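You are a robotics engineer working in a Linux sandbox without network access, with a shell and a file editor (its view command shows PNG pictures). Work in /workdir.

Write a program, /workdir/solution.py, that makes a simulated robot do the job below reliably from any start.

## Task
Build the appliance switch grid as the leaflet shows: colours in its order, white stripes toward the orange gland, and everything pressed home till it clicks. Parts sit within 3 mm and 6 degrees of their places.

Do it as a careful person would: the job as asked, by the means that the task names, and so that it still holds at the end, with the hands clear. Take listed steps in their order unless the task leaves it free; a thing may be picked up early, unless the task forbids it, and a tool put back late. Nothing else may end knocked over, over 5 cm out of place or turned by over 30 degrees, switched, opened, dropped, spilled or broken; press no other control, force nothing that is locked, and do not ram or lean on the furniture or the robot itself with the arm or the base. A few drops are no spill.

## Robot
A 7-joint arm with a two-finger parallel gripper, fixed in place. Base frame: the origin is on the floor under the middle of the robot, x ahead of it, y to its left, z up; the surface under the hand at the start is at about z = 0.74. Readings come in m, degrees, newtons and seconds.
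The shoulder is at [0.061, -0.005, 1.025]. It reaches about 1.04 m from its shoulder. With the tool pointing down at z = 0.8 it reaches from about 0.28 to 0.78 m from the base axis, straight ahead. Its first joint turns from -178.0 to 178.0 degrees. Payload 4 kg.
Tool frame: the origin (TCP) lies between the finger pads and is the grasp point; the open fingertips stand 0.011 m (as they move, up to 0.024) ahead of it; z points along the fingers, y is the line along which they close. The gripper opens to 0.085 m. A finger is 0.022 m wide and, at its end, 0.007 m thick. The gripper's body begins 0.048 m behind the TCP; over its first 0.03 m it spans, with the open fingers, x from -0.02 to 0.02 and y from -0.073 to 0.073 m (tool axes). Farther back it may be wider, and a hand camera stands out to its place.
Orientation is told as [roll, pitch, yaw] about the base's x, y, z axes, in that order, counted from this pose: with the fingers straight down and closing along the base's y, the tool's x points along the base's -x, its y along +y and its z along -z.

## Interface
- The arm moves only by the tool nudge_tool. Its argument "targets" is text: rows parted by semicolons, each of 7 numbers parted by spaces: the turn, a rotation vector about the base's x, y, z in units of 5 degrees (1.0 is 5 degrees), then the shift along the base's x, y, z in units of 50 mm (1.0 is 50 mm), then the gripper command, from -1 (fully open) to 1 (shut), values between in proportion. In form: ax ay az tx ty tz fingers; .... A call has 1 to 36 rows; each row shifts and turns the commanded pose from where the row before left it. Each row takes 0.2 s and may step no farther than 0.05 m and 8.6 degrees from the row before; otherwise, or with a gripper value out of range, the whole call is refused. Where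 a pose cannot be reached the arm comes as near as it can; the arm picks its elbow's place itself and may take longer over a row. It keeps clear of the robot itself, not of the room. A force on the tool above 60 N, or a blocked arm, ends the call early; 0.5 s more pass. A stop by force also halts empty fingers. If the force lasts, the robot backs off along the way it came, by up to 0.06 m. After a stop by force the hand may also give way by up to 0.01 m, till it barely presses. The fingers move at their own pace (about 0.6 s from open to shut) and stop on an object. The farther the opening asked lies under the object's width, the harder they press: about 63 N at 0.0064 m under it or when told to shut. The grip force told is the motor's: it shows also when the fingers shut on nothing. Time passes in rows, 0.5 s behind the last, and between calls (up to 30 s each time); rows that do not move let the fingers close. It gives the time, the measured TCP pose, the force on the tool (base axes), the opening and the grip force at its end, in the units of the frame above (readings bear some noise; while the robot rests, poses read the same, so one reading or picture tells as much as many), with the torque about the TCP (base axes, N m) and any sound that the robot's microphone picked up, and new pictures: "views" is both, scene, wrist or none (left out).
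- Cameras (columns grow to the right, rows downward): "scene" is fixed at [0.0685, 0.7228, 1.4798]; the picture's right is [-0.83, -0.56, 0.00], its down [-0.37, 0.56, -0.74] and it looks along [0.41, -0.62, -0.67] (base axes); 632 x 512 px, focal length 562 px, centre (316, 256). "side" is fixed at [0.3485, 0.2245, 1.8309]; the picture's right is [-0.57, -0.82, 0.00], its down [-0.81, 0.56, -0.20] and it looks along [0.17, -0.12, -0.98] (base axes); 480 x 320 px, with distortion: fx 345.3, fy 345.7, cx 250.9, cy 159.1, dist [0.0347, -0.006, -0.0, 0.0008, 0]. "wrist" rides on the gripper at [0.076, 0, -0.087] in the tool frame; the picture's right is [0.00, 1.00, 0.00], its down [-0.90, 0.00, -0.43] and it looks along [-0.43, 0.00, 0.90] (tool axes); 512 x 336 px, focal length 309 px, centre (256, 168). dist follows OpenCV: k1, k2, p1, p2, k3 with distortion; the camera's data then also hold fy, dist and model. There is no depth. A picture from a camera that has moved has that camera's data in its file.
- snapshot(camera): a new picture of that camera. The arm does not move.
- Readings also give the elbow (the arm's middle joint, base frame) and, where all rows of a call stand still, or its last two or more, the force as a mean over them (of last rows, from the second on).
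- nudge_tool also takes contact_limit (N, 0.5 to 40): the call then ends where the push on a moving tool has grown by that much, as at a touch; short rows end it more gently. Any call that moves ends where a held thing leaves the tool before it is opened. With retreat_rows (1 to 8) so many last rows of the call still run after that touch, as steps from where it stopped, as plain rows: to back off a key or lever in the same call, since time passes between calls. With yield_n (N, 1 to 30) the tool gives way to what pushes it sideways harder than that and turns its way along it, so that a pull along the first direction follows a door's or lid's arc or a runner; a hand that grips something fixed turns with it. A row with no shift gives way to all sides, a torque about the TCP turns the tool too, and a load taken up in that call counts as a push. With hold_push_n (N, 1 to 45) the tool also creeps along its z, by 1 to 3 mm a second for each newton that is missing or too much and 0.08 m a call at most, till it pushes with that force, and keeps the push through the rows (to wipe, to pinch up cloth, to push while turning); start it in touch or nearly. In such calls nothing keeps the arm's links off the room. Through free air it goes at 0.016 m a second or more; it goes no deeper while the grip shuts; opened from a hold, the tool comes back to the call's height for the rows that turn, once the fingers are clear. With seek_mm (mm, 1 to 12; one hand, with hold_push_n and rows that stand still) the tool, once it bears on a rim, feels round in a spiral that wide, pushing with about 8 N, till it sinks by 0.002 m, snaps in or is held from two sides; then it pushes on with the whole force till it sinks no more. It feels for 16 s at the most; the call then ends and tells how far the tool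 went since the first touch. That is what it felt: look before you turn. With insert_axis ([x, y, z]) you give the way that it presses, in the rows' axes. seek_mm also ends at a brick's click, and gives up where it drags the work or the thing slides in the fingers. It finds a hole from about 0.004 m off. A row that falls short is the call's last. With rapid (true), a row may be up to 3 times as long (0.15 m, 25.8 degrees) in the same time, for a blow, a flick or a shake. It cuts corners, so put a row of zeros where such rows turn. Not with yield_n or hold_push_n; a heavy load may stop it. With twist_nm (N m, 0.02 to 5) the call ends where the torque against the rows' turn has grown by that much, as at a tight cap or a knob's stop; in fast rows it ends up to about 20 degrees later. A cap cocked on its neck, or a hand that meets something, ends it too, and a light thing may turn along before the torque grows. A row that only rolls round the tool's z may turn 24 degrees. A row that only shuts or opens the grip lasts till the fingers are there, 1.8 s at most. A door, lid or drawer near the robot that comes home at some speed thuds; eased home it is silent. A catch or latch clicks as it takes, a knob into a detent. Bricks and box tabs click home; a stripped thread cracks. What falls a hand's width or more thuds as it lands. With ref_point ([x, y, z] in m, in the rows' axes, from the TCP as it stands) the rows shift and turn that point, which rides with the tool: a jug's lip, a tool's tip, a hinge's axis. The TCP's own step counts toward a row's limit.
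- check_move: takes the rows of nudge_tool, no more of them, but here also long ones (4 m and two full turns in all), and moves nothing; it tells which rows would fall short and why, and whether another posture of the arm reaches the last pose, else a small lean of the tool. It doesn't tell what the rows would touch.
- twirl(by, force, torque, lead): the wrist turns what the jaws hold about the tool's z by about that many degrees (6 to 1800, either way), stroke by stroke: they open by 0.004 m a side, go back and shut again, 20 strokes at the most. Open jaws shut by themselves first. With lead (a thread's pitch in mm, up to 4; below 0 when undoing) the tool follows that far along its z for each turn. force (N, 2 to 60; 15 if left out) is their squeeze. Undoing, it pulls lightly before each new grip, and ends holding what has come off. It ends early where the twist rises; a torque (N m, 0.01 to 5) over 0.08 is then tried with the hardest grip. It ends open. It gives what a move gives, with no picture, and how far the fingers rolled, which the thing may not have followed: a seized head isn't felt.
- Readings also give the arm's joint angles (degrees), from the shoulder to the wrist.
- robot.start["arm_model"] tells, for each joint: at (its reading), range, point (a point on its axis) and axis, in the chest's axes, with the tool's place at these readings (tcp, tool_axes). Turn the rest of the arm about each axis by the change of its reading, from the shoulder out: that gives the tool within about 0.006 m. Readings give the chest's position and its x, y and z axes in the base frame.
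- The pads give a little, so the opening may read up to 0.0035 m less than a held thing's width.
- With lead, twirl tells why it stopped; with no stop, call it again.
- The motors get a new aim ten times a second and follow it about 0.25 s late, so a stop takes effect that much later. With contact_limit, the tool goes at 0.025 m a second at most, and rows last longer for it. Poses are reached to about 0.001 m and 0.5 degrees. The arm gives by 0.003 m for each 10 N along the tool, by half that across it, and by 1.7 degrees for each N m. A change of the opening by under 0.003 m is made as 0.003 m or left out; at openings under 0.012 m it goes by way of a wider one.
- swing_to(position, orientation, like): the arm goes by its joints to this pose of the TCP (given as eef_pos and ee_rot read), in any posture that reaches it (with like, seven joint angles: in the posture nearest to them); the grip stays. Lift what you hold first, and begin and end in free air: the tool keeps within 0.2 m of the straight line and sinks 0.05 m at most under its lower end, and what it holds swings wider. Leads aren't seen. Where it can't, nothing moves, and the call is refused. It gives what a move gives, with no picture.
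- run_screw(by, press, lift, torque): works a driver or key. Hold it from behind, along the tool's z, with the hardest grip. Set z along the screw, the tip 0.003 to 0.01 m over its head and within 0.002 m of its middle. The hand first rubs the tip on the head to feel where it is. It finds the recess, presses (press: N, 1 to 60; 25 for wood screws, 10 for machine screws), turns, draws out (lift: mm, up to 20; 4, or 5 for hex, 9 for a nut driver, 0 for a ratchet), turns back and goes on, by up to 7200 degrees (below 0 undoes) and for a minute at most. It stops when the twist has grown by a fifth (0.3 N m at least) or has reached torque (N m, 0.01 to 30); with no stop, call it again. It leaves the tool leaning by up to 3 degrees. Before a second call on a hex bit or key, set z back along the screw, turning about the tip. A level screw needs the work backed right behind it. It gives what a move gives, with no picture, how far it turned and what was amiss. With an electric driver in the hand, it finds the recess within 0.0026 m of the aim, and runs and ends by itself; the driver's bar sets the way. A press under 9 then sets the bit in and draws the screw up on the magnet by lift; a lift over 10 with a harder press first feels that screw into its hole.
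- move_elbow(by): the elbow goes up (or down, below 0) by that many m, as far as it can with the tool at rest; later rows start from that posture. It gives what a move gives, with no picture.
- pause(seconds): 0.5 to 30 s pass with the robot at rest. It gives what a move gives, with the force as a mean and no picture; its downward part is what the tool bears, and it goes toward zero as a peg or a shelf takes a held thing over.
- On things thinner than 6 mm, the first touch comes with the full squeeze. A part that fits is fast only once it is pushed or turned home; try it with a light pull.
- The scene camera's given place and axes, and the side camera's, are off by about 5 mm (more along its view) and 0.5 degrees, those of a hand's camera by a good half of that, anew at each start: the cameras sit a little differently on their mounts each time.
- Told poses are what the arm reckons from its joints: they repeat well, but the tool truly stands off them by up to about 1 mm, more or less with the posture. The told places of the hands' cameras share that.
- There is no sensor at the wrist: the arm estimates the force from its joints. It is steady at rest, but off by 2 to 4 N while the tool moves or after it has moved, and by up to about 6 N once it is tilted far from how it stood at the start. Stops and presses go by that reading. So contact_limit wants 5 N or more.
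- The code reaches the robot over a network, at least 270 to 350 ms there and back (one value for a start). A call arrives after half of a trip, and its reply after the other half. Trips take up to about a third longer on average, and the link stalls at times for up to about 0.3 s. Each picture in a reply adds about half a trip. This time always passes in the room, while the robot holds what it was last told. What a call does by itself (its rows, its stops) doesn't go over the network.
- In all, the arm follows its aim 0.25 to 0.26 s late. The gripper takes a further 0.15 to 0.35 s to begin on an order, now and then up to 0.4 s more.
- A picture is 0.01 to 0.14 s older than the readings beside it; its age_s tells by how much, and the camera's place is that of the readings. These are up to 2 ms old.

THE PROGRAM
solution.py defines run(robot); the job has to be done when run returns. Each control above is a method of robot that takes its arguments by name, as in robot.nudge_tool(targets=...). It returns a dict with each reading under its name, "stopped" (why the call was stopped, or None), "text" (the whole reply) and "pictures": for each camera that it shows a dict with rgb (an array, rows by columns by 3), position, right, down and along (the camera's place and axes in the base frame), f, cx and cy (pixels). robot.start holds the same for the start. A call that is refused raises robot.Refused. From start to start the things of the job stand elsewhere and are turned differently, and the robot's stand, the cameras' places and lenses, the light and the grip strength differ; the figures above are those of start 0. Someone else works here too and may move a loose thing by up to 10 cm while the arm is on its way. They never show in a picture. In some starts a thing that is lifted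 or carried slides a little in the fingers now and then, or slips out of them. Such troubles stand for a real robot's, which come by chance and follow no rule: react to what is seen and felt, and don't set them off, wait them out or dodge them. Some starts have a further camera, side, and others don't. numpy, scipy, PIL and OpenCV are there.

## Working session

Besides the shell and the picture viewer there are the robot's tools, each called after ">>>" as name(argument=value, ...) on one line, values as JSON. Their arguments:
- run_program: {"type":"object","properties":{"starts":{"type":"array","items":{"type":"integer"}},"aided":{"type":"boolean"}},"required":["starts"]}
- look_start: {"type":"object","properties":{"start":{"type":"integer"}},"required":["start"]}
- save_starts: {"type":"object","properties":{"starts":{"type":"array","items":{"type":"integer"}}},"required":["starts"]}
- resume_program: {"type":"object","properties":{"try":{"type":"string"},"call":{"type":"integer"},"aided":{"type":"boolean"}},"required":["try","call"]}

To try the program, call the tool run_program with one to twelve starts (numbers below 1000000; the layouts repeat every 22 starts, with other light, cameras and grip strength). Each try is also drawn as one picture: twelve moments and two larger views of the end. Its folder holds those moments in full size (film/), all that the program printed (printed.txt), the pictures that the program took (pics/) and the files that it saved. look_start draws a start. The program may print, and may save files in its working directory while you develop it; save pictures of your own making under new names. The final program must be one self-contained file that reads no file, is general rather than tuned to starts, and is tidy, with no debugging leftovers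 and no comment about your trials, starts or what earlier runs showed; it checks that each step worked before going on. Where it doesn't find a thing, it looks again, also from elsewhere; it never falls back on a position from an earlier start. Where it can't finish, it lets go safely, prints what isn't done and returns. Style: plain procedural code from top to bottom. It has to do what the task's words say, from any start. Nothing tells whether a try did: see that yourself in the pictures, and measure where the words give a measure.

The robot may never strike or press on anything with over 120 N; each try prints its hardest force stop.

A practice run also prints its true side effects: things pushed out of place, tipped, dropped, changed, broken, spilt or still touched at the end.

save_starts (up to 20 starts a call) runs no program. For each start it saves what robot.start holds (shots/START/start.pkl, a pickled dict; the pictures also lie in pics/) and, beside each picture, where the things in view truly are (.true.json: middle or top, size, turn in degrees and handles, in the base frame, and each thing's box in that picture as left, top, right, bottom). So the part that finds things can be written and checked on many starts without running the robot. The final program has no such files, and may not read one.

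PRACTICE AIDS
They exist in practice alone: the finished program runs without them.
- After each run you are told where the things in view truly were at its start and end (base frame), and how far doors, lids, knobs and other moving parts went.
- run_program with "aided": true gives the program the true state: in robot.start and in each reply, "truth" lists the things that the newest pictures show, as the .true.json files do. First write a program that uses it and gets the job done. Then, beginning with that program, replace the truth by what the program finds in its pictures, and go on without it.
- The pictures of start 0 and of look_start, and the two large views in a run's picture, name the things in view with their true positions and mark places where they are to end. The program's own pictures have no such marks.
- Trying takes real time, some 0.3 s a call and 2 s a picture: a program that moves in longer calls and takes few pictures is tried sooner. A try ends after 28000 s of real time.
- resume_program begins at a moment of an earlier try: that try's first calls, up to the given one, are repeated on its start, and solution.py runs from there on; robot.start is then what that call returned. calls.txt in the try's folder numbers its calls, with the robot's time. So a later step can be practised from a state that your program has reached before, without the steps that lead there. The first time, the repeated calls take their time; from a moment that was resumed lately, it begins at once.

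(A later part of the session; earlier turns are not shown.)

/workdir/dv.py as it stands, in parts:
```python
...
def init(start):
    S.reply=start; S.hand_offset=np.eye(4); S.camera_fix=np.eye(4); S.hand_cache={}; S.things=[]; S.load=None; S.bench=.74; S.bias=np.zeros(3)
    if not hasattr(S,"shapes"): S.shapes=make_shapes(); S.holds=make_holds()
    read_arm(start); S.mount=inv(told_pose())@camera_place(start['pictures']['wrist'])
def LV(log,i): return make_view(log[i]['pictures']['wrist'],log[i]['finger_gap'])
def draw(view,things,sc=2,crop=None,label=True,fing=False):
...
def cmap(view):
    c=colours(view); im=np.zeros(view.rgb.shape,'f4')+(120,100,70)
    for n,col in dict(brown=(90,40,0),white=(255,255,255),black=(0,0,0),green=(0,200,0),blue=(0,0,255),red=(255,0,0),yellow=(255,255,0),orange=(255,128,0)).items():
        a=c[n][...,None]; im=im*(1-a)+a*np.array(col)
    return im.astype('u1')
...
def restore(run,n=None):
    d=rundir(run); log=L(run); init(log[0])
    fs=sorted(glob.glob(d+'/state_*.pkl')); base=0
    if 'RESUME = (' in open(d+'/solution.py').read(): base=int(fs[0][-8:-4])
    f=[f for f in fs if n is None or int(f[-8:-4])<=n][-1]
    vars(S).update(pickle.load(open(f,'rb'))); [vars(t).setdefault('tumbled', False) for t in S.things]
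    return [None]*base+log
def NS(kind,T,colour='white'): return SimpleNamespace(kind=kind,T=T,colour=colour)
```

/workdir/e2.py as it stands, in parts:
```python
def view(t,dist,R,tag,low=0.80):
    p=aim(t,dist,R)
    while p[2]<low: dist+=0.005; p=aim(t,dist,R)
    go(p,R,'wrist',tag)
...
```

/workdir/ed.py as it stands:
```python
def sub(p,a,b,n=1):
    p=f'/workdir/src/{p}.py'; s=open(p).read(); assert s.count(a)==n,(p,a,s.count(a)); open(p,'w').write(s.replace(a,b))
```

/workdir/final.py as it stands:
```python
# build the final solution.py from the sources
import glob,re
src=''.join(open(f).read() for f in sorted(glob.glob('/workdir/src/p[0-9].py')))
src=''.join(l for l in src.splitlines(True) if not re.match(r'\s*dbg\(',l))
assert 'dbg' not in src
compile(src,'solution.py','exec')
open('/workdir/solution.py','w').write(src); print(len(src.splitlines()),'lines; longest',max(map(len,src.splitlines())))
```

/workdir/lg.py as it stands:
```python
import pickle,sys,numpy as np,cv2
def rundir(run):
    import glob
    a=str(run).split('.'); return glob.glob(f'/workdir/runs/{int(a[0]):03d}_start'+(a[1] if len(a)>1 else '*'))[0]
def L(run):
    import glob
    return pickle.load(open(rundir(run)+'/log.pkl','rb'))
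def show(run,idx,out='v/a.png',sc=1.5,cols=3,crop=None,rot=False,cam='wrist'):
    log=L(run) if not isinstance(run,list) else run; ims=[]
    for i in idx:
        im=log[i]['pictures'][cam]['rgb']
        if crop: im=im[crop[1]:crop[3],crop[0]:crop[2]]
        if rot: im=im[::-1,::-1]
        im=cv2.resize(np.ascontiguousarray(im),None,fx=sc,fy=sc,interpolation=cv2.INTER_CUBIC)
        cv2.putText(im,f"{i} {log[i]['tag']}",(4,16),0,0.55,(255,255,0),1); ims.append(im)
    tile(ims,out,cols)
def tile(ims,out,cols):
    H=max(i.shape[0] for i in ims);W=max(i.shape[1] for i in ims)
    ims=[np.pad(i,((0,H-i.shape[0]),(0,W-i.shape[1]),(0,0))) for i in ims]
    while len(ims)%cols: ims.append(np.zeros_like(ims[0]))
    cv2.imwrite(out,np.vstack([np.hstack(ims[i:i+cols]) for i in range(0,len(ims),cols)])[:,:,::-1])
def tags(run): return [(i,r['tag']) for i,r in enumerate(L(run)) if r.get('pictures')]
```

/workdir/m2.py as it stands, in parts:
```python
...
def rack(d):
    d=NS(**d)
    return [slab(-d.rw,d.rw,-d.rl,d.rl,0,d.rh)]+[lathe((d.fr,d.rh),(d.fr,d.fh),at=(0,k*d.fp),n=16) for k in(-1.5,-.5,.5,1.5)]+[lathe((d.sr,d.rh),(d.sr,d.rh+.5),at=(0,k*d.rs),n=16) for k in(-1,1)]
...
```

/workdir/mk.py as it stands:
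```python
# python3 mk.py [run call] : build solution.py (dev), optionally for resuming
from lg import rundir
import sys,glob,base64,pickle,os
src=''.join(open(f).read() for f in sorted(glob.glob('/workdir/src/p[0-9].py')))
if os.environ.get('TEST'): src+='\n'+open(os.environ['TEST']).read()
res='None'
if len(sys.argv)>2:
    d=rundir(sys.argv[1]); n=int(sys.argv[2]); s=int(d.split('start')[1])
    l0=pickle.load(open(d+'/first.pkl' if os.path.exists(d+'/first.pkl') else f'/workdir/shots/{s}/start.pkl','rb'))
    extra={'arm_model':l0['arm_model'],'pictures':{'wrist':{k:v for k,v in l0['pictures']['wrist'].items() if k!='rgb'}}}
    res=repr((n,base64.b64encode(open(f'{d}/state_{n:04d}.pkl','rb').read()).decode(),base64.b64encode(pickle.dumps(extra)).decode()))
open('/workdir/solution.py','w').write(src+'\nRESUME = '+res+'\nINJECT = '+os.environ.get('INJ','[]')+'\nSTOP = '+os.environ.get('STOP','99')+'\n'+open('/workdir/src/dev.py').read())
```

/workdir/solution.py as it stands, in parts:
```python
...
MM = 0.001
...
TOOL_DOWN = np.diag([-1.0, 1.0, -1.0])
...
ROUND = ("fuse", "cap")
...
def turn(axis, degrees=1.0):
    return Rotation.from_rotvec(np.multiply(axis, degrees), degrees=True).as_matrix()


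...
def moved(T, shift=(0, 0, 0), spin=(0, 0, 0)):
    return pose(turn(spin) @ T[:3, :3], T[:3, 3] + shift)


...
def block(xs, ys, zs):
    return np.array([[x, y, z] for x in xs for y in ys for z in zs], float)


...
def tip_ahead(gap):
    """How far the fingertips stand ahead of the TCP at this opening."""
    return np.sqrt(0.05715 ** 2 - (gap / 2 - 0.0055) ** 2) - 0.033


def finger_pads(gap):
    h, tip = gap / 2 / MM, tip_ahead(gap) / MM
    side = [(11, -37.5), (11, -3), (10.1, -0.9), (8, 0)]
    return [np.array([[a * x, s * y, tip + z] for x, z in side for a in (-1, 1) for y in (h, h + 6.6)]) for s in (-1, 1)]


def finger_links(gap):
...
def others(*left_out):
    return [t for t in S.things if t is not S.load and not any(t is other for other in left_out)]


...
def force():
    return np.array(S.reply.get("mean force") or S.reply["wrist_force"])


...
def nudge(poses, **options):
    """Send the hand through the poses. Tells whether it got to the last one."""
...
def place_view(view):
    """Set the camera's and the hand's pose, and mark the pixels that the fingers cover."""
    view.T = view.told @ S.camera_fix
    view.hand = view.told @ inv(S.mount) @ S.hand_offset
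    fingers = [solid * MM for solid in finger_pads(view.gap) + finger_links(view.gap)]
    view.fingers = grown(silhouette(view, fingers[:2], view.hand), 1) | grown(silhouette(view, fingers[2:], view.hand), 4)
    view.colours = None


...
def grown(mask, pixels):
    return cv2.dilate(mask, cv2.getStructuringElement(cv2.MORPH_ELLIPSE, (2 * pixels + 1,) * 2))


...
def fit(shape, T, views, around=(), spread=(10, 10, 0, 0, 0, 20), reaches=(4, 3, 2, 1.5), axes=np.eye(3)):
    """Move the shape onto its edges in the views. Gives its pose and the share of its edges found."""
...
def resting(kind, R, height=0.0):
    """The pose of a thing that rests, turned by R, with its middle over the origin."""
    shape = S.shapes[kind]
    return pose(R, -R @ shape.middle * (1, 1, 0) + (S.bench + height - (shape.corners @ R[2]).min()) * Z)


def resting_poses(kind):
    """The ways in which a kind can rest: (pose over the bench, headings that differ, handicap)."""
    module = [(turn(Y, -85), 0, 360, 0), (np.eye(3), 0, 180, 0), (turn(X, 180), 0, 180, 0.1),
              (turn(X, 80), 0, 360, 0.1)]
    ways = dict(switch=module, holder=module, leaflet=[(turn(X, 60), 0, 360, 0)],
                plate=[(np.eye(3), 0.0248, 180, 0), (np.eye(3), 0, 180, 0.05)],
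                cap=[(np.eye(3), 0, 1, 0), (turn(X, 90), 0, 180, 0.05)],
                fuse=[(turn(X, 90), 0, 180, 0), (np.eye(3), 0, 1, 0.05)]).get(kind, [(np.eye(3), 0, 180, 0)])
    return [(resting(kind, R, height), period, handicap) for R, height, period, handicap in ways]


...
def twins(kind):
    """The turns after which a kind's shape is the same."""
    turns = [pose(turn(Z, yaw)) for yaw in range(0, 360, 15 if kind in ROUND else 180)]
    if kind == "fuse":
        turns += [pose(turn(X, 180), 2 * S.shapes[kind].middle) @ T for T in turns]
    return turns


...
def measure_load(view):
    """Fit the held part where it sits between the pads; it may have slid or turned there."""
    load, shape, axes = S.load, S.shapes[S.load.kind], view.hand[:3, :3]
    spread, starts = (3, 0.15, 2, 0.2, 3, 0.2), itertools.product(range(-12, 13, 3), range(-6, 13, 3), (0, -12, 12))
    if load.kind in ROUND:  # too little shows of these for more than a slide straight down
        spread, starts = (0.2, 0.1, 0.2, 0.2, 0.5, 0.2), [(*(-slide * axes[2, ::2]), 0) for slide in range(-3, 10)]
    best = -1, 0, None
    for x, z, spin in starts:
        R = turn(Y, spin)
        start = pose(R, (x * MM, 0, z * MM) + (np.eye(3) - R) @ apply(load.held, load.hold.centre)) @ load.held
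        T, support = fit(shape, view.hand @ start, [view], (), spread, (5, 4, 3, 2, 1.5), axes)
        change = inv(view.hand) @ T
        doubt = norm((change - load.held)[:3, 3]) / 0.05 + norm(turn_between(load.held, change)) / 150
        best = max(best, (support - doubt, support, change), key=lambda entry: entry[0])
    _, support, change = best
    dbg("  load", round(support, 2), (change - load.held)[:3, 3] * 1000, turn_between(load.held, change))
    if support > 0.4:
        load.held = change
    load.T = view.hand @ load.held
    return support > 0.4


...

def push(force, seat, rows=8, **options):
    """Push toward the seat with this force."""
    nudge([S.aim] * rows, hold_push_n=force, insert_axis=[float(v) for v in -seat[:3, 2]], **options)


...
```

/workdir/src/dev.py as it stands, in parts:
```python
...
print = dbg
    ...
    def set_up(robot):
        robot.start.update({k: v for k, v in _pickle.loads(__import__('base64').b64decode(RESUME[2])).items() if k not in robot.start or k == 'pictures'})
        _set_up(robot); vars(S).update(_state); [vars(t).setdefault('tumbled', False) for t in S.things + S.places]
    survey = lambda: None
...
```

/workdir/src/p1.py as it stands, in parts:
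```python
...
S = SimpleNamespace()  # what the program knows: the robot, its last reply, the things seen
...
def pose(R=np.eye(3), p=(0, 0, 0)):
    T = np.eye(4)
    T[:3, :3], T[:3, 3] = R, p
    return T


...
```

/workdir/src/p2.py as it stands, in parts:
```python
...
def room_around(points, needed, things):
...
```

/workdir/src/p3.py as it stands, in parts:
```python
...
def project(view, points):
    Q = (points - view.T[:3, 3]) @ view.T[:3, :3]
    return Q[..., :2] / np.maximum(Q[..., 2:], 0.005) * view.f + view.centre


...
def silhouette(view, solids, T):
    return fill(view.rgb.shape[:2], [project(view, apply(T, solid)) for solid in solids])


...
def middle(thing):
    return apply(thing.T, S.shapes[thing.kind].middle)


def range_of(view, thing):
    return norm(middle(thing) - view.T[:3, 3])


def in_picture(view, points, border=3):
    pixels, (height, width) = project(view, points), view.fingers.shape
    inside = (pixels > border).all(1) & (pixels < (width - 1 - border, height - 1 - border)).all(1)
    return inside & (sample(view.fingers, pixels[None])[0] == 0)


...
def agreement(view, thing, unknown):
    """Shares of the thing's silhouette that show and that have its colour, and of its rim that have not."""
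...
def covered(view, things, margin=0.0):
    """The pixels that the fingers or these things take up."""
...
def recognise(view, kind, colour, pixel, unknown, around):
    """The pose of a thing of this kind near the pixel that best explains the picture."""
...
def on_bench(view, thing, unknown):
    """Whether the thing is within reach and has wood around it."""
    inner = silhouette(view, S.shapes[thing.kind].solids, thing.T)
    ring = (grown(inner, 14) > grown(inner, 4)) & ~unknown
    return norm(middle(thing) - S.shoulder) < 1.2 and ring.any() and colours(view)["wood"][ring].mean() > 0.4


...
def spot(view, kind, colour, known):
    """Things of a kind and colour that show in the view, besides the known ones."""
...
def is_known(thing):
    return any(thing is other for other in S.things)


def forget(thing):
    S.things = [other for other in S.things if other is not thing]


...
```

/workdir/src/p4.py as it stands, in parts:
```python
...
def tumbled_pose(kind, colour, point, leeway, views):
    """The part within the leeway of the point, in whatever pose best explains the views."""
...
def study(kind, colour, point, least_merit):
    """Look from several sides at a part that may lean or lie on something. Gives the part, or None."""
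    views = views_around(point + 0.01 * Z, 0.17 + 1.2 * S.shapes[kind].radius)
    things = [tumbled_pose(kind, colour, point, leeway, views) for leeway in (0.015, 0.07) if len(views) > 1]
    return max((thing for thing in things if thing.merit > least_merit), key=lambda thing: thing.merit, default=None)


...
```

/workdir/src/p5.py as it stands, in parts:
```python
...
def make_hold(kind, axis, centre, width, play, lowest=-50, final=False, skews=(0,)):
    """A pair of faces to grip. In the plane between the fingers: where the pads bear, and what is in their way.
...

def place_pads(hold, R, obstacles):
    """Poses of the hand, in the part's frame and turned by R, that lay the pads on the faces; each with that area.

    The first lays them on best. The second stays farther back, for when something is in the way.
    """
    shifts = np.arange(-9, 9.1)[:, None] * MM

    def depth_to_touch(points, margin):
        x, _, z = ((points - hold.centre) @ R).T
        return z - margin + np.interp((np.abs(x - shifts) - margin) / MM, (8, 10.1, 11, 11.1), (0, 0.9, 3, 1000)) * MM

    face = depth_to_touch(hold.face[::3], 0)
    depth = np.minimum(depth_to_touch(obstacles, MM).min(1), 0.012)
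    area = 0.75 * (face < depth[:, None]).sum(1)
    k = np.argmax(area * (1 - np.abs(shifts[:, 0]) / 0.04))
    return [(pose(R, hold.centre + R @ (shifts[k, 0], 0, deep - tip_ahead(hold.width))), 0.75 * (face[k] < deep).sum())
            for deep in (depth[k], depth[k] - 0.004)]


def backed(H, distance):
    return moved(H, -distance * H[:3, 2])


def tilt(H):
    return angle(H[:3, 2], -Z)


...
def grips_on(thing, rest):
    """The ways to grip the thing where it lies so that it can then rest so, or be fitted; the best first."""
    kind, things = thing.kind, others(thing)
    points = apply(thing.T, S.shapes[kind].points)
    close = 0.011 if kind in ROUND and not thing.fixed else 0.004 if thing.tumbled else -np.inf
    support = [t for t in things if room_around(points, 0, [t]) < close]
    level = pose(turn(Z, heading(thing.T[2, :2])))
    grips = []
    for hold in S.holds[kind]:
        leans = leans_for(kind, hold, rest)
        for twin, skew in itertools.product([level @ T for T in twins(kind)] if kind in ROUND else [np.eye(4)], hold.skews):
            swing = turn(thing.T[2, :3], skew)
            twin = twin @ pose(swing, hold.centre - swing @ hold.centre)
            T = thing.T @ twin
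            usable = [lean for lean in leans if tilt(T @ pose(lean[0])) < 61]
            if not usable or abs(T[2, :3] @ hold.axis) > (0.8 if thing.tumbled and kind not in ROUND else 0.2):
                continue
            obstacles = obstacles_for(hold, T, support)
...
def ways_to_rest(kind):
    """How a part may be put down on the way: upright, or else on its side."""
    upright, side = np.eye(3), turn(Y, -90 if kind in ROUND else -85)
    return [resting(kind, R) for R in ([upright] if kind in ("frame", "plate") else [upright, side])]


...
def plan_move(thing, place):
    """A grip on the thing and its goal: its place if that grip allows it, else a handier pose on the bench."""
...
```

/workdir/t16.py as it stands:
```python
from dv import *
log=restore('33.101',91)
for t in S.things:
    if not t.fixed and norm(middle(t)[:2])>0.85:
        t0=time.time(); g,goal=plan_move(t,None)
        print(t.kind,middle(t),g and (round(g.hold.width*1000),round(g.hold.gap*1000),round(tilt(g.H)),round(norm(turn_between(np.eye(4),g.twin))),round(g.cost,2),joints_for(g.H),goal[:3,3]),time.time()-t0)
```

```bash
cd /workdir && cat > t13.py <<'E'
from dv import *
log=restore('36.57',530)
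ims=[]
p=(.72,-.178,.755)
for i in [i for i in range(526,575) if log[i].get('pictures')]:
    v=LV(log,i); c=project(v,np.array(p)).astype(int)
    if range_of(v,NS('fuse',pose(p=p)))<.22 and in_picture(v,np.array([p]))[0]:
        sl=(slice(max(c[1]-45,0),c[1]+45),slice(max(c[0]-45,0),c[0]+45))
        im=cv2.resize(v.rgb[sl].astype('u1'),None,fx=3.5,fy=3.5,interpolation=cv2.INTER_CUBIC); cv2.putText(im,str(i),(4,16),0,.6,(255,255,0),1); ims.append(im)
tile(ims,'v/a.png',4)
log=L('36.55')
show(log,[i for i in range(686,712) if log[i].get('pictures')][:6],'v/b.png',sc=.9)
E
python3 t13.py; awk '$1>=530 && $1<=540' runs/036_start57/moves.txt | cut -c1-190; awk '$1>=683 && $1<=702' runs/036_start55/moves.txt | cut -c1-150
```

```text
530 send<travel<pick_up  1152.0 [0.7199, -0.1779, 0.8259] [0.1, 0.1, 164.8] F [1.2, -0.8, 0.6] g 0.016 0.0 q [-12, 63, 9, 40, -8, 76, 3] 
531 take_view<pick_up  1152.0 [0.7199, -0.1779, 0.8259] [0.1, 0.1, 164.8] F [1.2, -0.8, 0.6] g 0.016 0.0 q [-12, 63, 9, 40, -8, 76, 3] ['taken']
532 send<pick_up  1153.7 [0.7196, -0.1782, 0.8105] [0.0, -0.3, 165.3] F [2.6, 0.4, -0.3] g 0.016 0.0 q [-12, 65, 9, 40, -8, 75, 4] 
533 send<pick_up {'contact_limit': 8} 1156.2 [0.7191, -0.1781, 0.7797] [0.0, -0.4, 165.3] F [2.8, 0.7, 0.4] g 0.016 0.1 q [-12, 66, 9, 42, -8, 72, 4] 
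534 send<set_opening<pick_up  1157.8 [0.7191, -0.1782, 0.7801] [0.0, -0.4, 165.3] F [2.77, 0.66, 0.42] g 0.0061 58.4 q [-12, 66, 9, 42, -8, 72, 4] 
535 send<lift<pick_up  1159.1 [0.719, -0.178, 0.8294] [0.0, -0.4, 165.3] F [1.3, -0.3, 0.0] g 0.0061 58.3 q [-12, 64, 9, 39, -8, 77, 3] 
538 send<travel<aim_at<thread<fit_in  1163.5 [0.72, -0.1779, 0.8301] [0.0, -0.4, 165.3] F [1.27, -0.28, 0.83] g 0.0 48.3 q [-12, 64, 9, 38, -8, 78, 3] 
539 send<find_dropped  1164.8 [0.7198, -0.1781, 0.8904] [0.0, -0.3, 165.2] F [2.7, -0.3, 0.2] g 0.0 47.9 q [-12, 61, 9, 32, -8, 86, 3] 
540 send<travel<view_from<view_of<look_at<find_dropped  1166.5 [0.7234, -0.1797, 0.9178] [-0.1, 0.8, 164.8] F [1.3, -1.2, 0.5] g 0.0 47.9 q [-13, 61, 9, 29, -8, 89, 2] 
685 send<travel<put_down  1496.8 [0.7812, 0.5547, 0.8262] [-0.3, 52.7, -164.8] F [1.97, 1.4, 2.55] g 0.0 43.5 q [48, 73, 10, 42, 42, 25, -67] 
686 send<find_dropped  1498.1 [0.7817, 0.5536, 0.8856] [-0.3, 52.6, -164.8] F [1.7, 0.9, 0.1] g 0.0 44.0 q [46, 68, 4, 41, 42, 30, -61] 
687 send<travel<view_from<views_over<search<find_dropp  1501.4 [0.7412, 0.5239, 0.9321] [0.3, 35.9, -142.3] F [0.6, 1.1, 1.4] g 0.0 42.9 q [30, 62, -2
688 send<set_opening<view_from<views_over<search<find_  1503.4 [0.7413, 0.5243, 0.9315] [0.3, 35.8, -142.3] F [0.66, 1.06, 1.41] g 0.0848 0.0 q [30, 6
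689 take_view<view_from<views_over<search<find_dropped  1503.4 [0.7413, 0.5243, 0.9315] [0.3, 35.8, -142.3] F [0.6, 1.0, 1.4] g 0.0848 0.0 q [30, 62, 
690 send<travel<view_from<view_of<look_at<choose  1506.4 [0.6904, 0.5673, 0.8171] [0.0, 35.3, -138.1] F [3.0, -0.7, 0.7] g 0.0848 0.0 q [34, 67, -22, 
691 take_view<view_from<view_of<look_at<choose  1506.4 [0.6904, 0.5673, 0.8171] [0.0, 35.3, -138.1] F [3.0, -0.7, 0.7] g 0.0848 0.0 q [34, 67, -22, 48
692 send<travel<view_from<views_over<search<next_to_mo  1508.9 [0.6876, 0.5625, 0.9323] [-0.1, 35.8, -138.3] F [0.5, 0.7, 1.5] g 0.0848 0.1 q [33, 59,
693 raise_elbow<view_from<views_over<search<next_to_mo {'by': 0.2} 1510.5 [0.6874, 0.5626, 0.9318] [-0.1, 35.8, -138.2] F [1.4, 0.8, 1.3] g 0.0848 0.0
694 take_view<view_from<views_over<search<next_to_move  1510.5 [0.6874, 0.5626, 0.9318] [-0.1, 35.8, -138.2] F [1.4, 0.8, 1.3] g 0.0848 0.0 q [35, 58,
695 send<travel<view_from<view_of<look_at<choose  1513.1 [0.6925, 0.5672, 0.8202] [-0.1, 35.8, -138.2] F [0.6, -0.2, 2.9] g 0.0848 0.2 q [36, 66, -15,
696 take_view<view_from<view_of<look_at<choose  1513.1 [0.6925, 0.5672, 0.8202] [-0.1, 35.8, -138.2] F [0.6, -0.2, 2.9] g 0.0848 0.2 q [36, 66, -15, 4
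697 send<travel<view_from<views_over<search<next_to_mo  1515.7 [0.6868, 0.5624, 0.9315] [-0.1, 35.4, -138.2] F [1.8, -0.2, 2.8] g 0.0848 0.0 q [36, 58
698 take_view<view_from<views_over<search<next_to_move  1515.7 [0.6868, 0.5624, 0.9315] [-0.1, 35.4, -138.2] F [1.8, -0.2, 2.8] g 0.0848 0.0 q [36, 58
699 send<travel<view_from<view_of<look_at<choose  1518.4 [0.692, 0.5671, 0.8191] [-0.1, 35.6, -137.8] F [0.9, 1.0, 2.6] g 0.0848 0.8 q [36, 66, -14, 4
700 take_view<view_from<view_of<look_at<choose  1518.4 [0.692, 0.5671, 0.8191] [-0.1, 35.6, -137.8] F [0.9, 1.0, 2.6] g 0.0848 0.8 q [36, 66, -14, 48,
701 send<travel<view_from<views_over<search<next_to_mo  1521.0 [0.6877, 0.5626, 0.9323] [-0.6, 35.2, -138.5] F [1.8, -0.1, 0.6] g 0.0848 0.1 q [36, 59
702 take_view<view_from<views_over<search<next_to_move  1521.0 [0.6877, 0.5626, 0.9323] [-0.6, 35.2, -138.5] F [1.8, -0.1, 0.6] g 0.0848 0.1 q [36, 59
```

View /workdir/v/a.png

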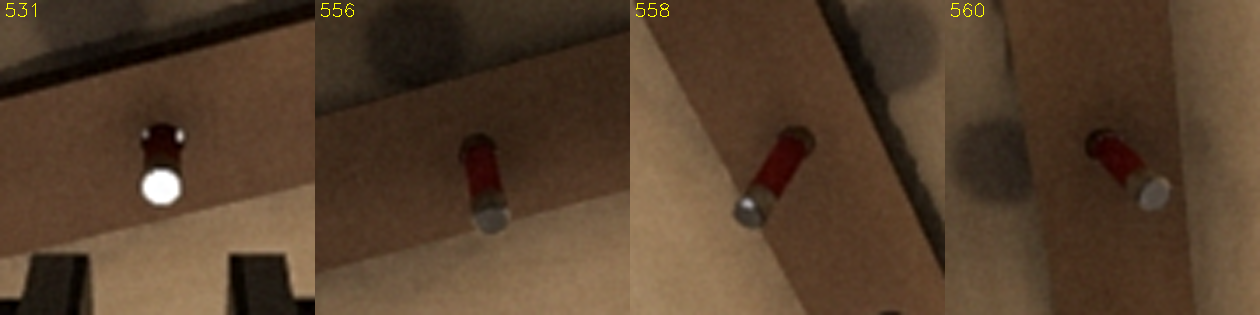

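View /workdir/v/b.png

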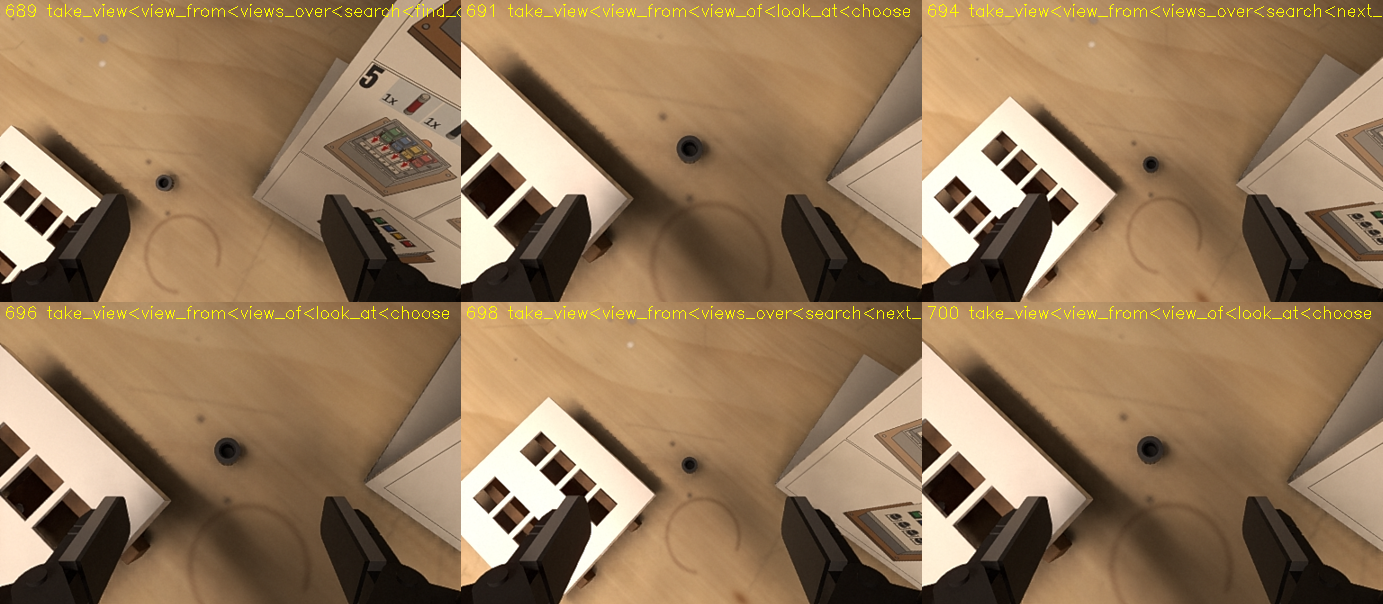

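```bash
cd /workdir && cat > t17.py <<'E'
from dv import *
log=restore('36.55',675)
S.things=[t for t in S.things if not (t.kind=='cap' and not hasattr(t,'site'))]
ims=[]
for i in (689,691,694,696):
    v=LV(log,i); unk=covered(v,S.things,.002)
    t=recognise(v,'cap','black',project(v,np.array([.724,.596,.747])),unk,S.things)
    light=v.light[(silhouette(v,S.shapes['cap'].solids,t.T)>0)&~unk]
    print(i,middle(t),t.T[2,2],t.merit,t.support,t.shown,t.filled,t.framed,on_bench(v,t,unk),np.percentile(light,15),len(spot(v,'cap','black',S.things)))
    ims.append(draw(v,[t],4,25))
    c=project(v,middle(t)).astype(int); ims.append(cv2.resize(cmap(v)[c[1]-40:c[1]+40,c[0]-40:c[0]+40],None,fx=4,fy=4))
tile(ims,'v/a.png',4)
E
python3 t17.py
```

```text
689 [0.7255 0.5971 0.7467] 0.9999999999999999 1.6244690604768235 0.7620446868501146 1.0 0.872834 0.98959035 True -1.6385525 1
691 [0.7259 0.5968 0.7467] 0.9999999999999998 1.3479678775590642 0.5846626903337225 1.0 0.88088566 0.8824195 True -1.7737815 0
694 [0.7262 0.5969 0.7467] 1.0 1.511796606325324 0.7250279314748601 1.0 0.80713034 0.9796383 True -1.9091262 1
696 [0.7257 0.5967 0.7467] 0.9999999999999997 1.310458655319625 0.5696948718647299 1.0 0.8786853 0.8620785 True -1.8515255 0
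```

View /workdir/v/a.png

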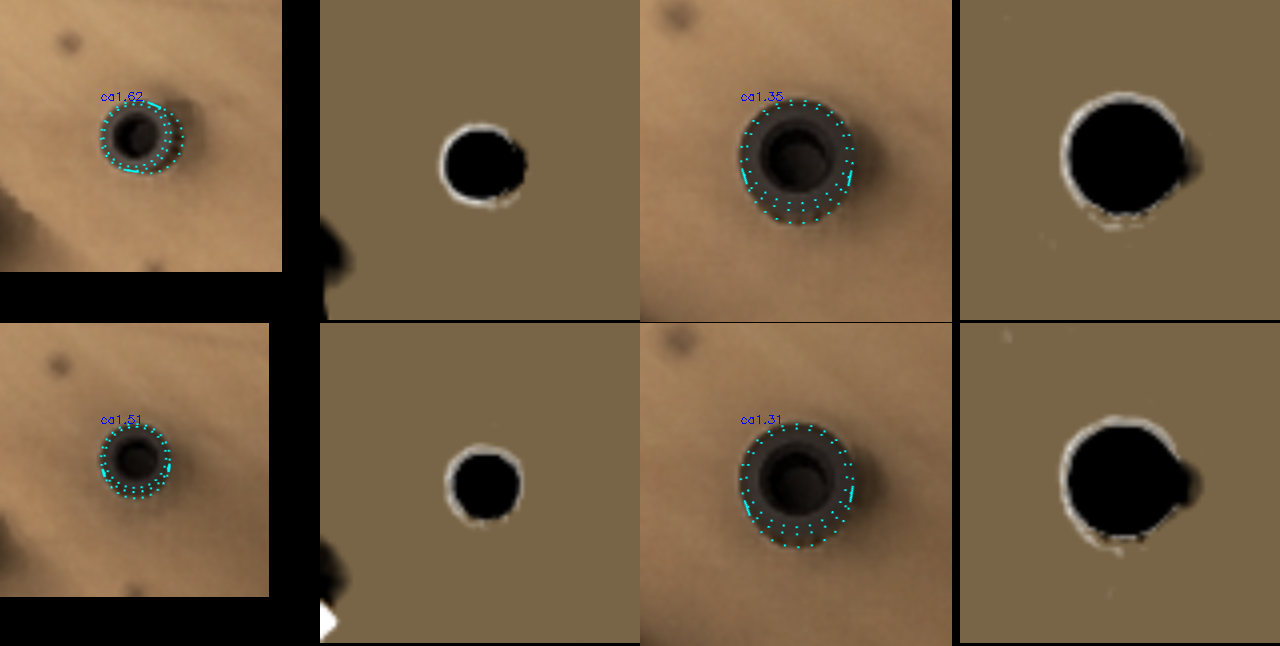

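```bash
cd /workdir && python3 - <<'E'
from ed import sub
sub('p4','''        if not is_known(thing) or thing.view is view and thing.merit > 1.4:
            return is_known(thing)
    forget(thing)
    closer = study(thing.kind, thing.colour, middle(thing), 1 if thing.kind == "fuse" else max(1.1, thing.merit))
    if closer is not None:
        vars(thing).update(vars(closer))
    S.things = [t for t in S.things if norm(middle(t) - middle(thing)) > 0.015 or t.kind != thing.kind] + [thing]
    return closer is not None or thing.kind != "fuse"
''','''        if not is_known(thing):
            if agreement(view, thing, covered(view, S.things))[1] < 0.45:
                return False
            break
        if thing.view is view and thing.merit > 1.4:
            return True
    seen = is_known(thing) and thing.kind != "fuse"
    forget(thing)
    closer = study(thing.kind, thing.colour, middle(thing), max(1.1, thing.merit) if seen else 1.03)
    if closer is not None:
        vars(thing).update(vars(closer))
    S.things = [t for t in S.things if norm(middle(t) - middle(thing)) > 0.015 or t.kind != thing.kind] + [thing]
    return seen or closer is not None
''')
sub('p4','''        room = min(room_around(points, 0, S.things), points[:, 2].min() - S.bench)
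        thing.merit''','''        room = min(room_around(points, 0, S.things), points[:, 2].min() - S.bench)
        if kind == "fuse" and room_around(points, 0, [S.rack]) < 0:  # it may stick in one of the holes
            room = 0
        thing.merit''')
sub('p4','''                thing = study(kind, colour, point, 1.17 if kind == "fuse" else 1.1)
''','''                expected = any(norm((point - other)[:2]) < 0.07 for other in points)
                thing = study(kind, colour, point, 1.03 if expected else 1.17)
''')
E
cat > t12.py <<'E'
from dv import *
log=restore('36.57',530)
S.things=[t for t in S.things if not (t.kind=='fuse' and t.colour=='red')]
views=[LV(log,i) for i in (556,558,560)]
for lee in (.015,.07):
    t=tumbled_pose('fuse','red',np.array([.72,-.178,.755]),lee,views)
S.things.append(t); g,goal=plan_move(t,S.places[0]); print(g.hold.width,tilt(g.H),tilt(g.G),g.cost,goal)
tile([draw(v,[t,S.rack],4,30) for v in views],'v/a.png',3)
E
python3 t12.py; STOP=1 python3 mk.py 36.57 526; ls runs/036_start57/state_05*; python3 - <<'E'
s=open('/workdir/src/dev.py').read()
print('mid' in s)
E
```

```text
  tumbled fuse [ 0.7166 -0.1785  0.7575] 1.21 0.68 [-0.4186 -0.1128  0.9011]
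  tumbled fuse [ 0.7166 -0.1785  0.7575] 1.21 0.68 [-0.4186 -0.1128  0.9011]
0.0064 0.6928447783701082 25.0 0.03302882569837982 None
runs/036_start57/state_0509.pkl
runs/036_start57/state_0526.pkl
True
```

```bash
cd /workdir && sed -i "s/_set_up(robot); vars(S).update(_state);/_set_up(robot); vars(S).update(_state); S.aim = hand();/" src/dev.py && STOP=1 python3 mk.py 36.57 526
```

```text
(no output)
```

>>> resume_program(try="036_start57", call=539)

```text
start 57: the program ran to its end; ended at 1263 s after 41 calls; force stops 0; side effects: none; picture: runs/037_start57/film.png
truly, at the start (base frame, m): grid frame middle [0.369, 0.212, 0.745], turned -91.0 degrees; grid frame middle [0.85, 0.472, 0.745], turned 77.0 degrees; washer switch middle [0.711, -0.272, 0.752], turned -126.0 degrees; fridge switch middle [0.663, -0.054, 0.752], turned -179.0 degrees; hood switch middle [0.559, -0.132, 0.752], turned 173.0 degrees; hob switch middle [0.583, -0.22, 0.752], turned -121.0 degrees; fuse holder middle [0.467, 0.006, 0.752], turned -153.0 degrees; fuse holder middle [0.748, 0.065, 0.752], turned 164.0 degrees; fuse holder middle [0.896, -0.252, 0.752], turned -8.0 degrees; fuse holder middle [0.463, -0.238, 0.752], turned 92.0 degrees; fuse cap middle [0.779, 0.494, 0.748], turned -162.0 degrees; fuse cap middle [0.751, 0.2, 0.748], turned 10.0 degrees; fuse cap middle [0.645, 0.284, 0.748], turned -19.0 degrees; fuse cap middle [0.438, 0.315, 0.748], turned -25.0 degrees; cover plate middle [0.605, 0.472, 0.773], turned -90.0 degrees
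truly, at the end (base frame, m): black fuse middle [0.59, 0.086, 0.809], turned 46.0 degrees; red fuse middle [0.59, 0.058, 0.809], turned -11.0 degrees; grid frame middle [0.65, 0.1, 0.791], turned -90.0 degrees; grid frame middle [0.59, 0.1, 0.791], turned -90.0 degrees; washer switch middle [0.65, 0.142, 0.793], turned -90.0 degrees; fridge switch middle [0.649, 0.114, 0.793], turned -90.0 degrees; hood switch middle [0.649, 0.086, 0.793], turned -90.0 degrees; hob switch middle [0.649, 0.058, 0.793], turned -90.0 degrees; fuse holder middle [0.59, 0.142, 0.791], turned -90.0 degrees; fuse holder middle [0.589, 0.086, 0.791], turned -90.0 degrees; fuse holder middle [0.589, 0.058, 0.791], turned -90.0 degrees; fuse holder middle [0.589, 0.114, 0.791], turned -90.0 degrees; fuse cap middle [0.779, 0.494, 0.748], turned -162.0 degrees; fuse cap middle [0.751, 0.2, 0.748], turned 10.0 degrees; fuse cap middle [0.645, 0.284, 0.748], turned -19.0 degrees; fuse cap middle [0.438, 0.315, 0.748], turned -25.0 degrees
```

```bash
cd /workdir && ./sm.sh 37.57 | cut -c1-700; STOP=1 python3 mk.py 36.55 672
```

```text
[526] #20 t1165 |in rack 0.6 >red fuse .72 -0.18 .75 t0 m0 g6 0 .43 final |in rack 0.44 |in rack 0.55 |in rack 0.48 |tumbled fuse [0.58 -0.07 0.75] 0.4 0.28 [-0.18 0.06 0.98] |tumbled fuse [0.58 -0.07 0.75] 0.39 0.28 [-0.18 0.05 0.98] |tumbled fuse [0.72 -0.18 0.76] 1.32 0.76 [0.19 -0.41 0.89] |tumbled fuse [0.72 -0.18 0.76] 1.32 0.76 [0.19 -0.41 0.89] >red fuse .72 -0.18 .76 t27 m1.32 g6 2 .03 final |load 0.6 [0. -0.0 -0. ] [-0.0 0.0 0. ] |touch -0.8 ok
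[566] The switch grid is built.
[567] real time 99 in calls 85 pictures 14
```

>>> resume_program(try="036_start55", call=686)

```text
start 55: the program ran to its end; ended at 1652 s after 71 calls; force stops 0; side effects: none; picture: runs/038_start55/film.png
truly, at the start (base frame, m): brown fuse middle [0.72, 0.068, 0.753], turned -90.0 degrees; brown fuse middle [0.72, -0.022, 0.753], turned -90.0 degrees; black fuse middle [0.72, 0.113, 0.753], turned -90.0 degrees; red fuse middle [0.72, 0.023, 0.753], turned -90.0 degrees; grid frame middle [0.556, 0.512, 0.745], turned -85.0 degrees; grid frame middle [0.667, 0.495, 0.745], turned -85.0 degrees; washer switch middle [0.571, 0.068, 0.752], turned 43.0 degrees; fridge switch middle [0.663, 0.095, 0.752], turned -113.0 degrees; hood switch middle [0.784, 0.041, 0.752], turned 118.0 degrees; hob switch middle [0.657, -0.008, 0.752], turned -48.0 degrees; fuse holder middle [0.56, -0.07, 0.752], turned -73.0 degrees; fuse holder middle [0.487, 0.066, 0.752], turned 10.0 degrees; fuse holder middle [0.483, 0.173, 0.752], turned -44.0 degrees; fuse holder middle [0.703, -0.137, 0.752], turned 170.0 degrees; fuse cap middle [0.806, 0.567, 0.748], turned 85.0 degrees; fuse cap middle [0.594, 0.152, 0.748], turned 2.0 degrees
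truly, at the end (base frame, m): grid frame middle [0.65, 0.3, 0.791], turned -90.0 degrees; grid frame middle [0.59, 0.3, 0.791], turned -90.0 degrees; washer switch middle [0.649, 0.342, 0.793], turned -90.0 degrees; fridge switch middle [0.649, 0.314, 0.793], turned -90.0 degrees; hood switch middle [0.649, 0.286, 0.793], turned -90.0 degrees; hob switch middle [0.649, 0.258, 0.793], turned -90.0 degrees; fuse holder middle [0.589, 0.286, 0.791], turned -90.0 degrees; fuse holder middle [0.589, 0.342, 0.791], turned 90.0 degrees; fuse holder middle [0.589, 0.314, 0.791], turned 90.0 degrees; fuse holder middle [0.59, 0.258, 0.791], turned -90.0 degrees; fuse cap middle [0.59, 0.258, 0.817], turned 169.0 degrees; fuse cap middle [0.589, 0.314, 0.817], turned 73.0 degrees; fuse cap middle [0.589, 0.342, 0.817], turned -127.0 degrees; fuse cap middle [0.589, 0.286, 0.817], turned 114.0 degrees; cover plate middle [0.605, 0.672, 0.773], turned -90.0 degrees; leaflet middle [0.884, 0.313, 0.873], turned -85.0 degrees
```

```bash
cd /workdir && ./sm.sh 38.55 | cut -c1-900; python3 final.py; awk 'length>120{print FILENAME": "FNR": "$0}' src/p[1-6].py | grep -v dbg; cat > lint.py <<'E'
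import ast,collections,re
s=open('/workdir/solution.py').read(); t=ast.parse(s)
loads=collections.Counter(n.id for n in ast.walk(t) if isinstance(n,ast.Name) and isinstance(n.ctx,ast.Load))
for n in t.body:
    names=[n.name] if isinstance(n,(ast.FunctionDef,ast.ClassDef)) else [x.id for x in ast.walk(n) if isinstance(x,ast.Name) and isinstance(x.ctx,ast.Store)] if isinstance(n,ast.Assign) else [a.asname or a.name for a in n.names] if isinstance(n,(ast.Import,ast.ImportFrom)) else []
    for k in names:
        if not loads[k] and k!='run': print('unused global',k)
    if isinstance(n,ast.FunctionDef):
        st={x.id for x in ast.walk(n) if isinstance(x,ast.Name) and isinstance(x.ctx,ast.Store)}|{a.arg for x in ast.walk(n) if isinstance(x,ast.arguments) for a in x.args}
        ld={x.id for x in ast.walk(n) if isinstance(x,ast.Name) and isinstance(x.ctx,ast.Load)}
        for k in st-ld-{'_'}: print('unused in',n.name,k)
        import builtins
        g={m.name for m in t.body if isinstance(m,(ast.FunctionDef,ast.ClassDef))}|{x.id for m in t.body if isinstance(m,ast.Assign) for x in ast.walk(m) if isinstance(x,ast.Name)}|{a.asname or a.name for m in t.body if isinstance(m,(ast.Import,ast.ImportFrom)) for a in m.names}|set(dir(builtins))
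        inner={x.name for x in ast.walk(n) if isinstance(x,(ast.FunctionDef,ast.ExceptHandler))}|({n.args.vararg.arg} if n.args.vararg else set())|({n.args.kwarg.arg} if n.args.kwarg else set())
        for k in ld-st-g-inner: print('undefined in',n.name,k)
        for k in st&{m.name for m in t.body if isinstance(m,ast.FunctionDef)}: print('shadows',n.name,k)
st=collections.Counter(n.attr for n in ast.walk(t) if isinstance(n,ast.Attribute) and isinstance(n.ctx,ast.Store)); ld=collections.Counter(n.attr for n in ast.walk(t) if isinstance(n,ast.Attribute) and isinstance(n.ctx,ast.Load))
print('attrs only stored',[k for k in st if not ld[k]])
E
python3 lint.py
```

```text
[672] #20 t1498 |tumbled cap [0.73 0.6 0.75] 1.23 0.56 [-0.08 -0.09 0.99] |tumbled cap [0.73 0.6 0.75] 1.23 0.56 [-0.08 -0.09 0.99] |hollow 1 17 1.48 >black cap .73 .6 .75 t180 m1.23 g17 50 4.94 .55 .12 .75 90 40 |hollow 1 42 0.07 >black cap .56 .12 .75 t90 m1.62 g17 25 1.04 .56 .12 .74 0 65 |hollow 1 10 0.05 >black cap .56 .12 .75 t0 m1.7 g17 0 .0 final |touch 1.5 |click@24 |seated 0.8 [-0.0 0.4 1.5] [-0.1 0.1 -0.1]
[742] The switch grid is built.
[743] real time 150 in calls 141 pictures 17
2005 lines; longest 124
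src/p1.py: 176:     return [np.array([[a * x, s * y, tip + z] for x, z in side for a in (-1, 1) for y in (h, h + 6.6)]) for s in (-1, 1)]
src/p3.py: 22:     view.fingers = grown(silhouette(view, fingers[:2], view.hand), 1) | grown(silhouette(view, fingers[2:], view.hand), 4)
src/p4.py: 300:         rooms = [room for room in (points[:, 2].min() - S.bench, room_around(points, 0, S.things)) if abs(room) < 0.0035]
src/p4.py: 404:     fuse.T, support = fit(S.shapes["fuse"], S.rack.T @ fuse.slot, [view], others(fuse), (0.3, 0.3, 0, 0, 0, 0), (2, 1.5))
src/p5.py: 32:     holds = dict(frame=[make_hold("frame", X, (0, 0, 5), 61.2, 11, 1, True), make_hold("frame", Y, (0, 0, 5), 54, 12, 1)],
src/p5.py: 35:                  fuse=[make_hold("fuse", Y, (0, 0, 20), 6.4, 10, 15.5, True), make_hold("fuse", Y, (0, 0, 16), 6.4, 10, 2)],
src/p5.py: 135:         for twin, skew in itertools.product([level @ T for T in twins(kind)] if kind in ROUND else [np.eye(4)], hold.skews):
src/p5.py: 260:             H = backed(pose(turn(Z, facing) @ turn(Y, lean) @ TOOL_DOWN, centre + aside * np.cross(Z, way)), tip_ahead(0))
undefined in lathe sides
undefined in lathe at
shadows resting_poses ways
shadows ways_to_rest upright
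shadows measure_load slide
shadows push force
attrs only stored []
```

```bash
cd /workdir && python3 - <<'E'
from ed import sub
sub('p1','''    return [np.array([[a * x, s * y, tip + z] for x, z in side for a in (-1, 1) for y in (h, h + 6.6)]) for s in (-1, 1)]
''','''    return [np.vstack([block((-x, x), (s * h, s * (h + 6.6)), (tip + z,)) for x, z in side]) for s in (-1, 1)]
''')
sub('p3','''    fingers = [solid * MM for solid in finger_pads(view.gap) + finger_links(view.gap)]
    view.fingers = grown(silhouette(view, fingers[:2], view.hand), 1) | grown(silhouette(view, fingers[2:], view.hand), 4)
''','''    pads, links = ([solid * MM for solid in part(view.gap)] for part in (finger_pads, finger_links))
    view.fingers = grown(silhouette(view, pads, view.hand), 1) | grown(silhouette(view, links, view.hand), 4)
''')
sub('p3','''    ways = dict(switch=module, holder=module, leaflet=[(turn(X, 60), 0, 360, 0)],
                plate=[(np.eye(3), 0.0248, 180, 0), (np.eye(3), 0, 180, 0.05)],
                cap=[(np.eye(3), 0, 1, 0), (turn(X, 90), 0, 180, 0.05)],
                fuse=[(turn(X, 90), 0, 180, 0), (np.eye(3), 0, 1, 0.05)]).get(kind, [(np.eye(3), 0, 180, 0)])
    return [(resting(kind, R, height), period, handicap) for R, height, period, handicap in ways]
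''','''    rests = dict(switch=module, holder=module, leaflet=[(turn(X, 60), 0, 360, 0)],
                 plate=[(np.eye(3), 0.0248, 180, 0), (np.eye(3), 0, 180, 0.05)],
                 cap=[(np.eye(3), 0, 1, 0), (turn(X, 90), 0, 180, 0.05)],
                 fuse=[(turn(X, 90), 0, 180, 0), (np.eye(3), 0, 1, 0.05)]).get(kind, [(np.eye(3), 0, 180, 0)])
    return [(resting(kind, R, height), period, handicap) for R, height, period, handicap in rests]
''')
sub('p4','''        rooms = [room for room in (points[:, 2].min() - S.bench, room_around(points, 0, S.things)) if abs(room) < 0.0035]
        thing.T, _ = fit(shape, moved(T, -sum(rooms[:1]) * Z), views, S.things, (2, 2, 0, 0, 0, 4))
''','''        rooms = points[:, 2].min() - S.bench, room_around(points, 0, S.things)
        drop = next((room for room in rooms if abs(room) < 0.0035), 0)
        thing.T, _ = fit(shape, moved(T, -drop * Z), views, S.things, (2, 2, 0, 0, 0, 4))
''')
sub('p4','''    fuse.T, support = fit(S.shapes["fuse"], S.rack.T @ fuse.slot, [view], others(fuse), (0.3, 0.3, 0, 0, 0, 0), (2, 1.5))
''','''    slot = S.rack.T @ fuse.slot
    fuse.T, support = fit(S.shapes["fuse"], slot, [view], others(fuse), (0.3, 0.3, 0, 0, 0, 0), (2, 1.5))
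''')
s=open('src/p5.py').read()
i=s.index('    holds = dict(frame='); j=s.index('def place_pads')
s=s[:i]+'''    holds = dict(frame=[make_hold("frame", X, (0, 0, 5), 61.2, 11, 1, True),
                        make_hold("frame", Y, (0, 0, 5), 54, 12, 1)],
                 plate=[make_hold("plate", X, (0, y, 14.5), 61.2, 10, lowest, lowest > 10)
                        for y in (-30, 30) for lowest in (11.5, 4)],
                 fuse=[make_hold("fuse", Y, (0, 0, 20), 6.4, 10, 15.5, True),
                       make_hold("fuse", Y, (0, 0, 16), 6.4, 10, 2), make_hold("fuse", Z, (0, 0, 12.65), 25.3, 10),
                       make_hold("fuse", Y, (0, 0, 23), 6.4, 6, 17)],
                 cap=[make_hold("cap", Y, (0, 0, 9), 16.6, 12, 2.5, True), make_hold("cap", Y, (0, 0, 7), 16.6, 12),
                      make_hold("cap", Z, (0, 0, 7.7), 15.4, 10)])
    for kind in ("switch", "holder"):
        holds[kind] = [make_hold(kind, Y, (0, 0, 8), 26, 12, final=True), make_hold(kind, Y, (0, 0, -11), 42, 12),
                       make_hold(kind, X, (0, 0, -8), 21.5, 12)]
    for kind, z, width in (("frame", 5, 54), ("switch", -13, 42), ("holder", -13, 42)):
        holds[kind].append(make_hold(kind, Y, (0, 0, z), width, 30, skews=(-27, -18, -9, 9, 18, 27)))
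    holds["holder"].append(make_hold("holder", Z, (0, 0, -5.25), 37.5, 12))
    holds["switch"] += [make_hold("switch", Z, (0, y, -10.5), 27, 12) for y in (-18, 18)]  # beside the rocker
    return holds


'''+s[j:]
open('src/p5.py','w').write(s)
sub('p5','''    grips = []
    for hold in S.holds[kind]:
''','''    sides = [level @ twin for twin in twins(kind)] if kind in ROUND else [np.eye(4)]
    grips = []
    for hold in S.holds[kind]:
''')
sub('p5','''        for twin, skew in itertools.product([level @ T for T in twins(kind)] if kind in ROUND else [np.eye(4)], hold.skews):
            swing = turn(thing.T[2, :3], skew)
            twin = twin @ pose(''','''        for side, skew in itertools.product(sides, hold.skews):
            swing = turn(thing.T[2, :3], skew)
            twin = side @ pose(''')
sub('p5','''            H = backed(pose(turn(Z, facing) @ turn(Y, lean) @ TOOL_DOWN, centre + aside * np.cross(Z, way)), tip_ahead(0))
''','''            tips = pose(turn(Z, facing) @ turn(Y, lean) @ TOOL_DOWN, centre + aside * np.cross(Z, way))
            H = backed(tips, tip_ahead(0))
''')
sub('p5','''    upright, side = np.eye(3), turn(Y, -90 if kind in ROUND else -85)
    return [resting(kind, R) for R in ([upright] if kind in ("frame", "plate") else [upright, side])]
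''','''    standing, lying = np.eye(3), turn(Y, -90 if kind in ROUND else -85)
    return [resting(kind, R) for R in ([standing] if kind in ("frame", "plate") else [standing, lying])]
''')
sub('p6','''[(*(-slide * axes[2, ::2]), 0) for slide in range(-3, 10)]''','''[(*(-drop * axes[2, ::2]), 0) for drop in range(-3, 10)]''')
sub('p6','''def push(force, seat, rows=8, **options):
    """Push toward the seat with this force."""
    nudge([S.aim] * rows, hold_push_n=force,''','''def push(newtons, seat, **options):
    """Push toward the seat with this force."""
    nudge([S.aim] * 8, hold_push_n=newtons,''')
E
python3 final.py; python3 lint.py; sed -n '/^def list_places/,/^def next_to_move/p' solution.py; python3 t16.py
INJ="[dict(fuse=0.3,cap=0.3,switch=0.2,holder=0.2,frame=0.2,plate=0.3)]" python3 mk.py
```

```text
2011 lines; longest 120
undefined in lathe at
undefined in lathe sides
attrs only stored []
def list_places(order):
    """Every part's place in the box, in the order of the leaflet's steps."""
    def place(kind, colour, x, y, z, site=None):
        T = S.box.T @ pose(turn(Z, -90), np.multiply((x, y, z), MM))
        return SimpleNamespace(kind=kind, colour=colour, T=T, fixed=True, tumbled=False, site=site)

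    ys = (42, 14, -14, -42)
    frames = [place("frame", "grey", x, 0, 46) for x in (30, -30)]
    switches = [place("switch", colour, 30, y, 56, frames[0]) for colour, y in zip(order, ys)]
    holders = [place("holder", "white", -30, y, 56, frames[1]) for y in ys]
    fuses = [place("fuse", FUSE_FOR[colour], -30, y, 56.2, holder) for colour, y, holder in zip(order, ys, holders)]
    caps = [place("cap", "black", -30, y, 69.5, fuse) for y, fuse in zip(ys, fuses)]
    return frames + switches + holders + fuses + caps + [place("plate", "white", 0, 0, 52)]


def next_to_move(place, passed_over, last_seen):
frame [0.8495 0.4716 0.7442] (54, 84, 50, 18, np.float64(8.8), (array([ 20.9538,  81.3853,   0.    ,  32.6283, -54.0783,  35.5807,  74.9385]), np.float64(18.628305395947024)), array([0.4   , 0.46  , 0.7392])) 0.39324116706848145
cap [0.7783 0.4934 0.7469] (17, 29, 35, 165, np.float64(1.24), (array([ 36.4266,  72.9724,   0.    ,  40.9102,  10.0222,  31.8601, -16.1071]), np.float64(26.86005783931417)), array([0.52  , 0.28  , 0.7392])) 3.057539463043213
holder [ 0.8968 -0.2532  0.7514] (26, 38, 35, 0, np.float64(2.11), (array([-19.7025,  69.4968,   0.    ,  49.3393, -15.1229,  27.5932,  23.4812]), np.float64(22.593179788201)), array([ 0.6   , -0.34  ,  0.7632])) 0.25013041496276855
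```

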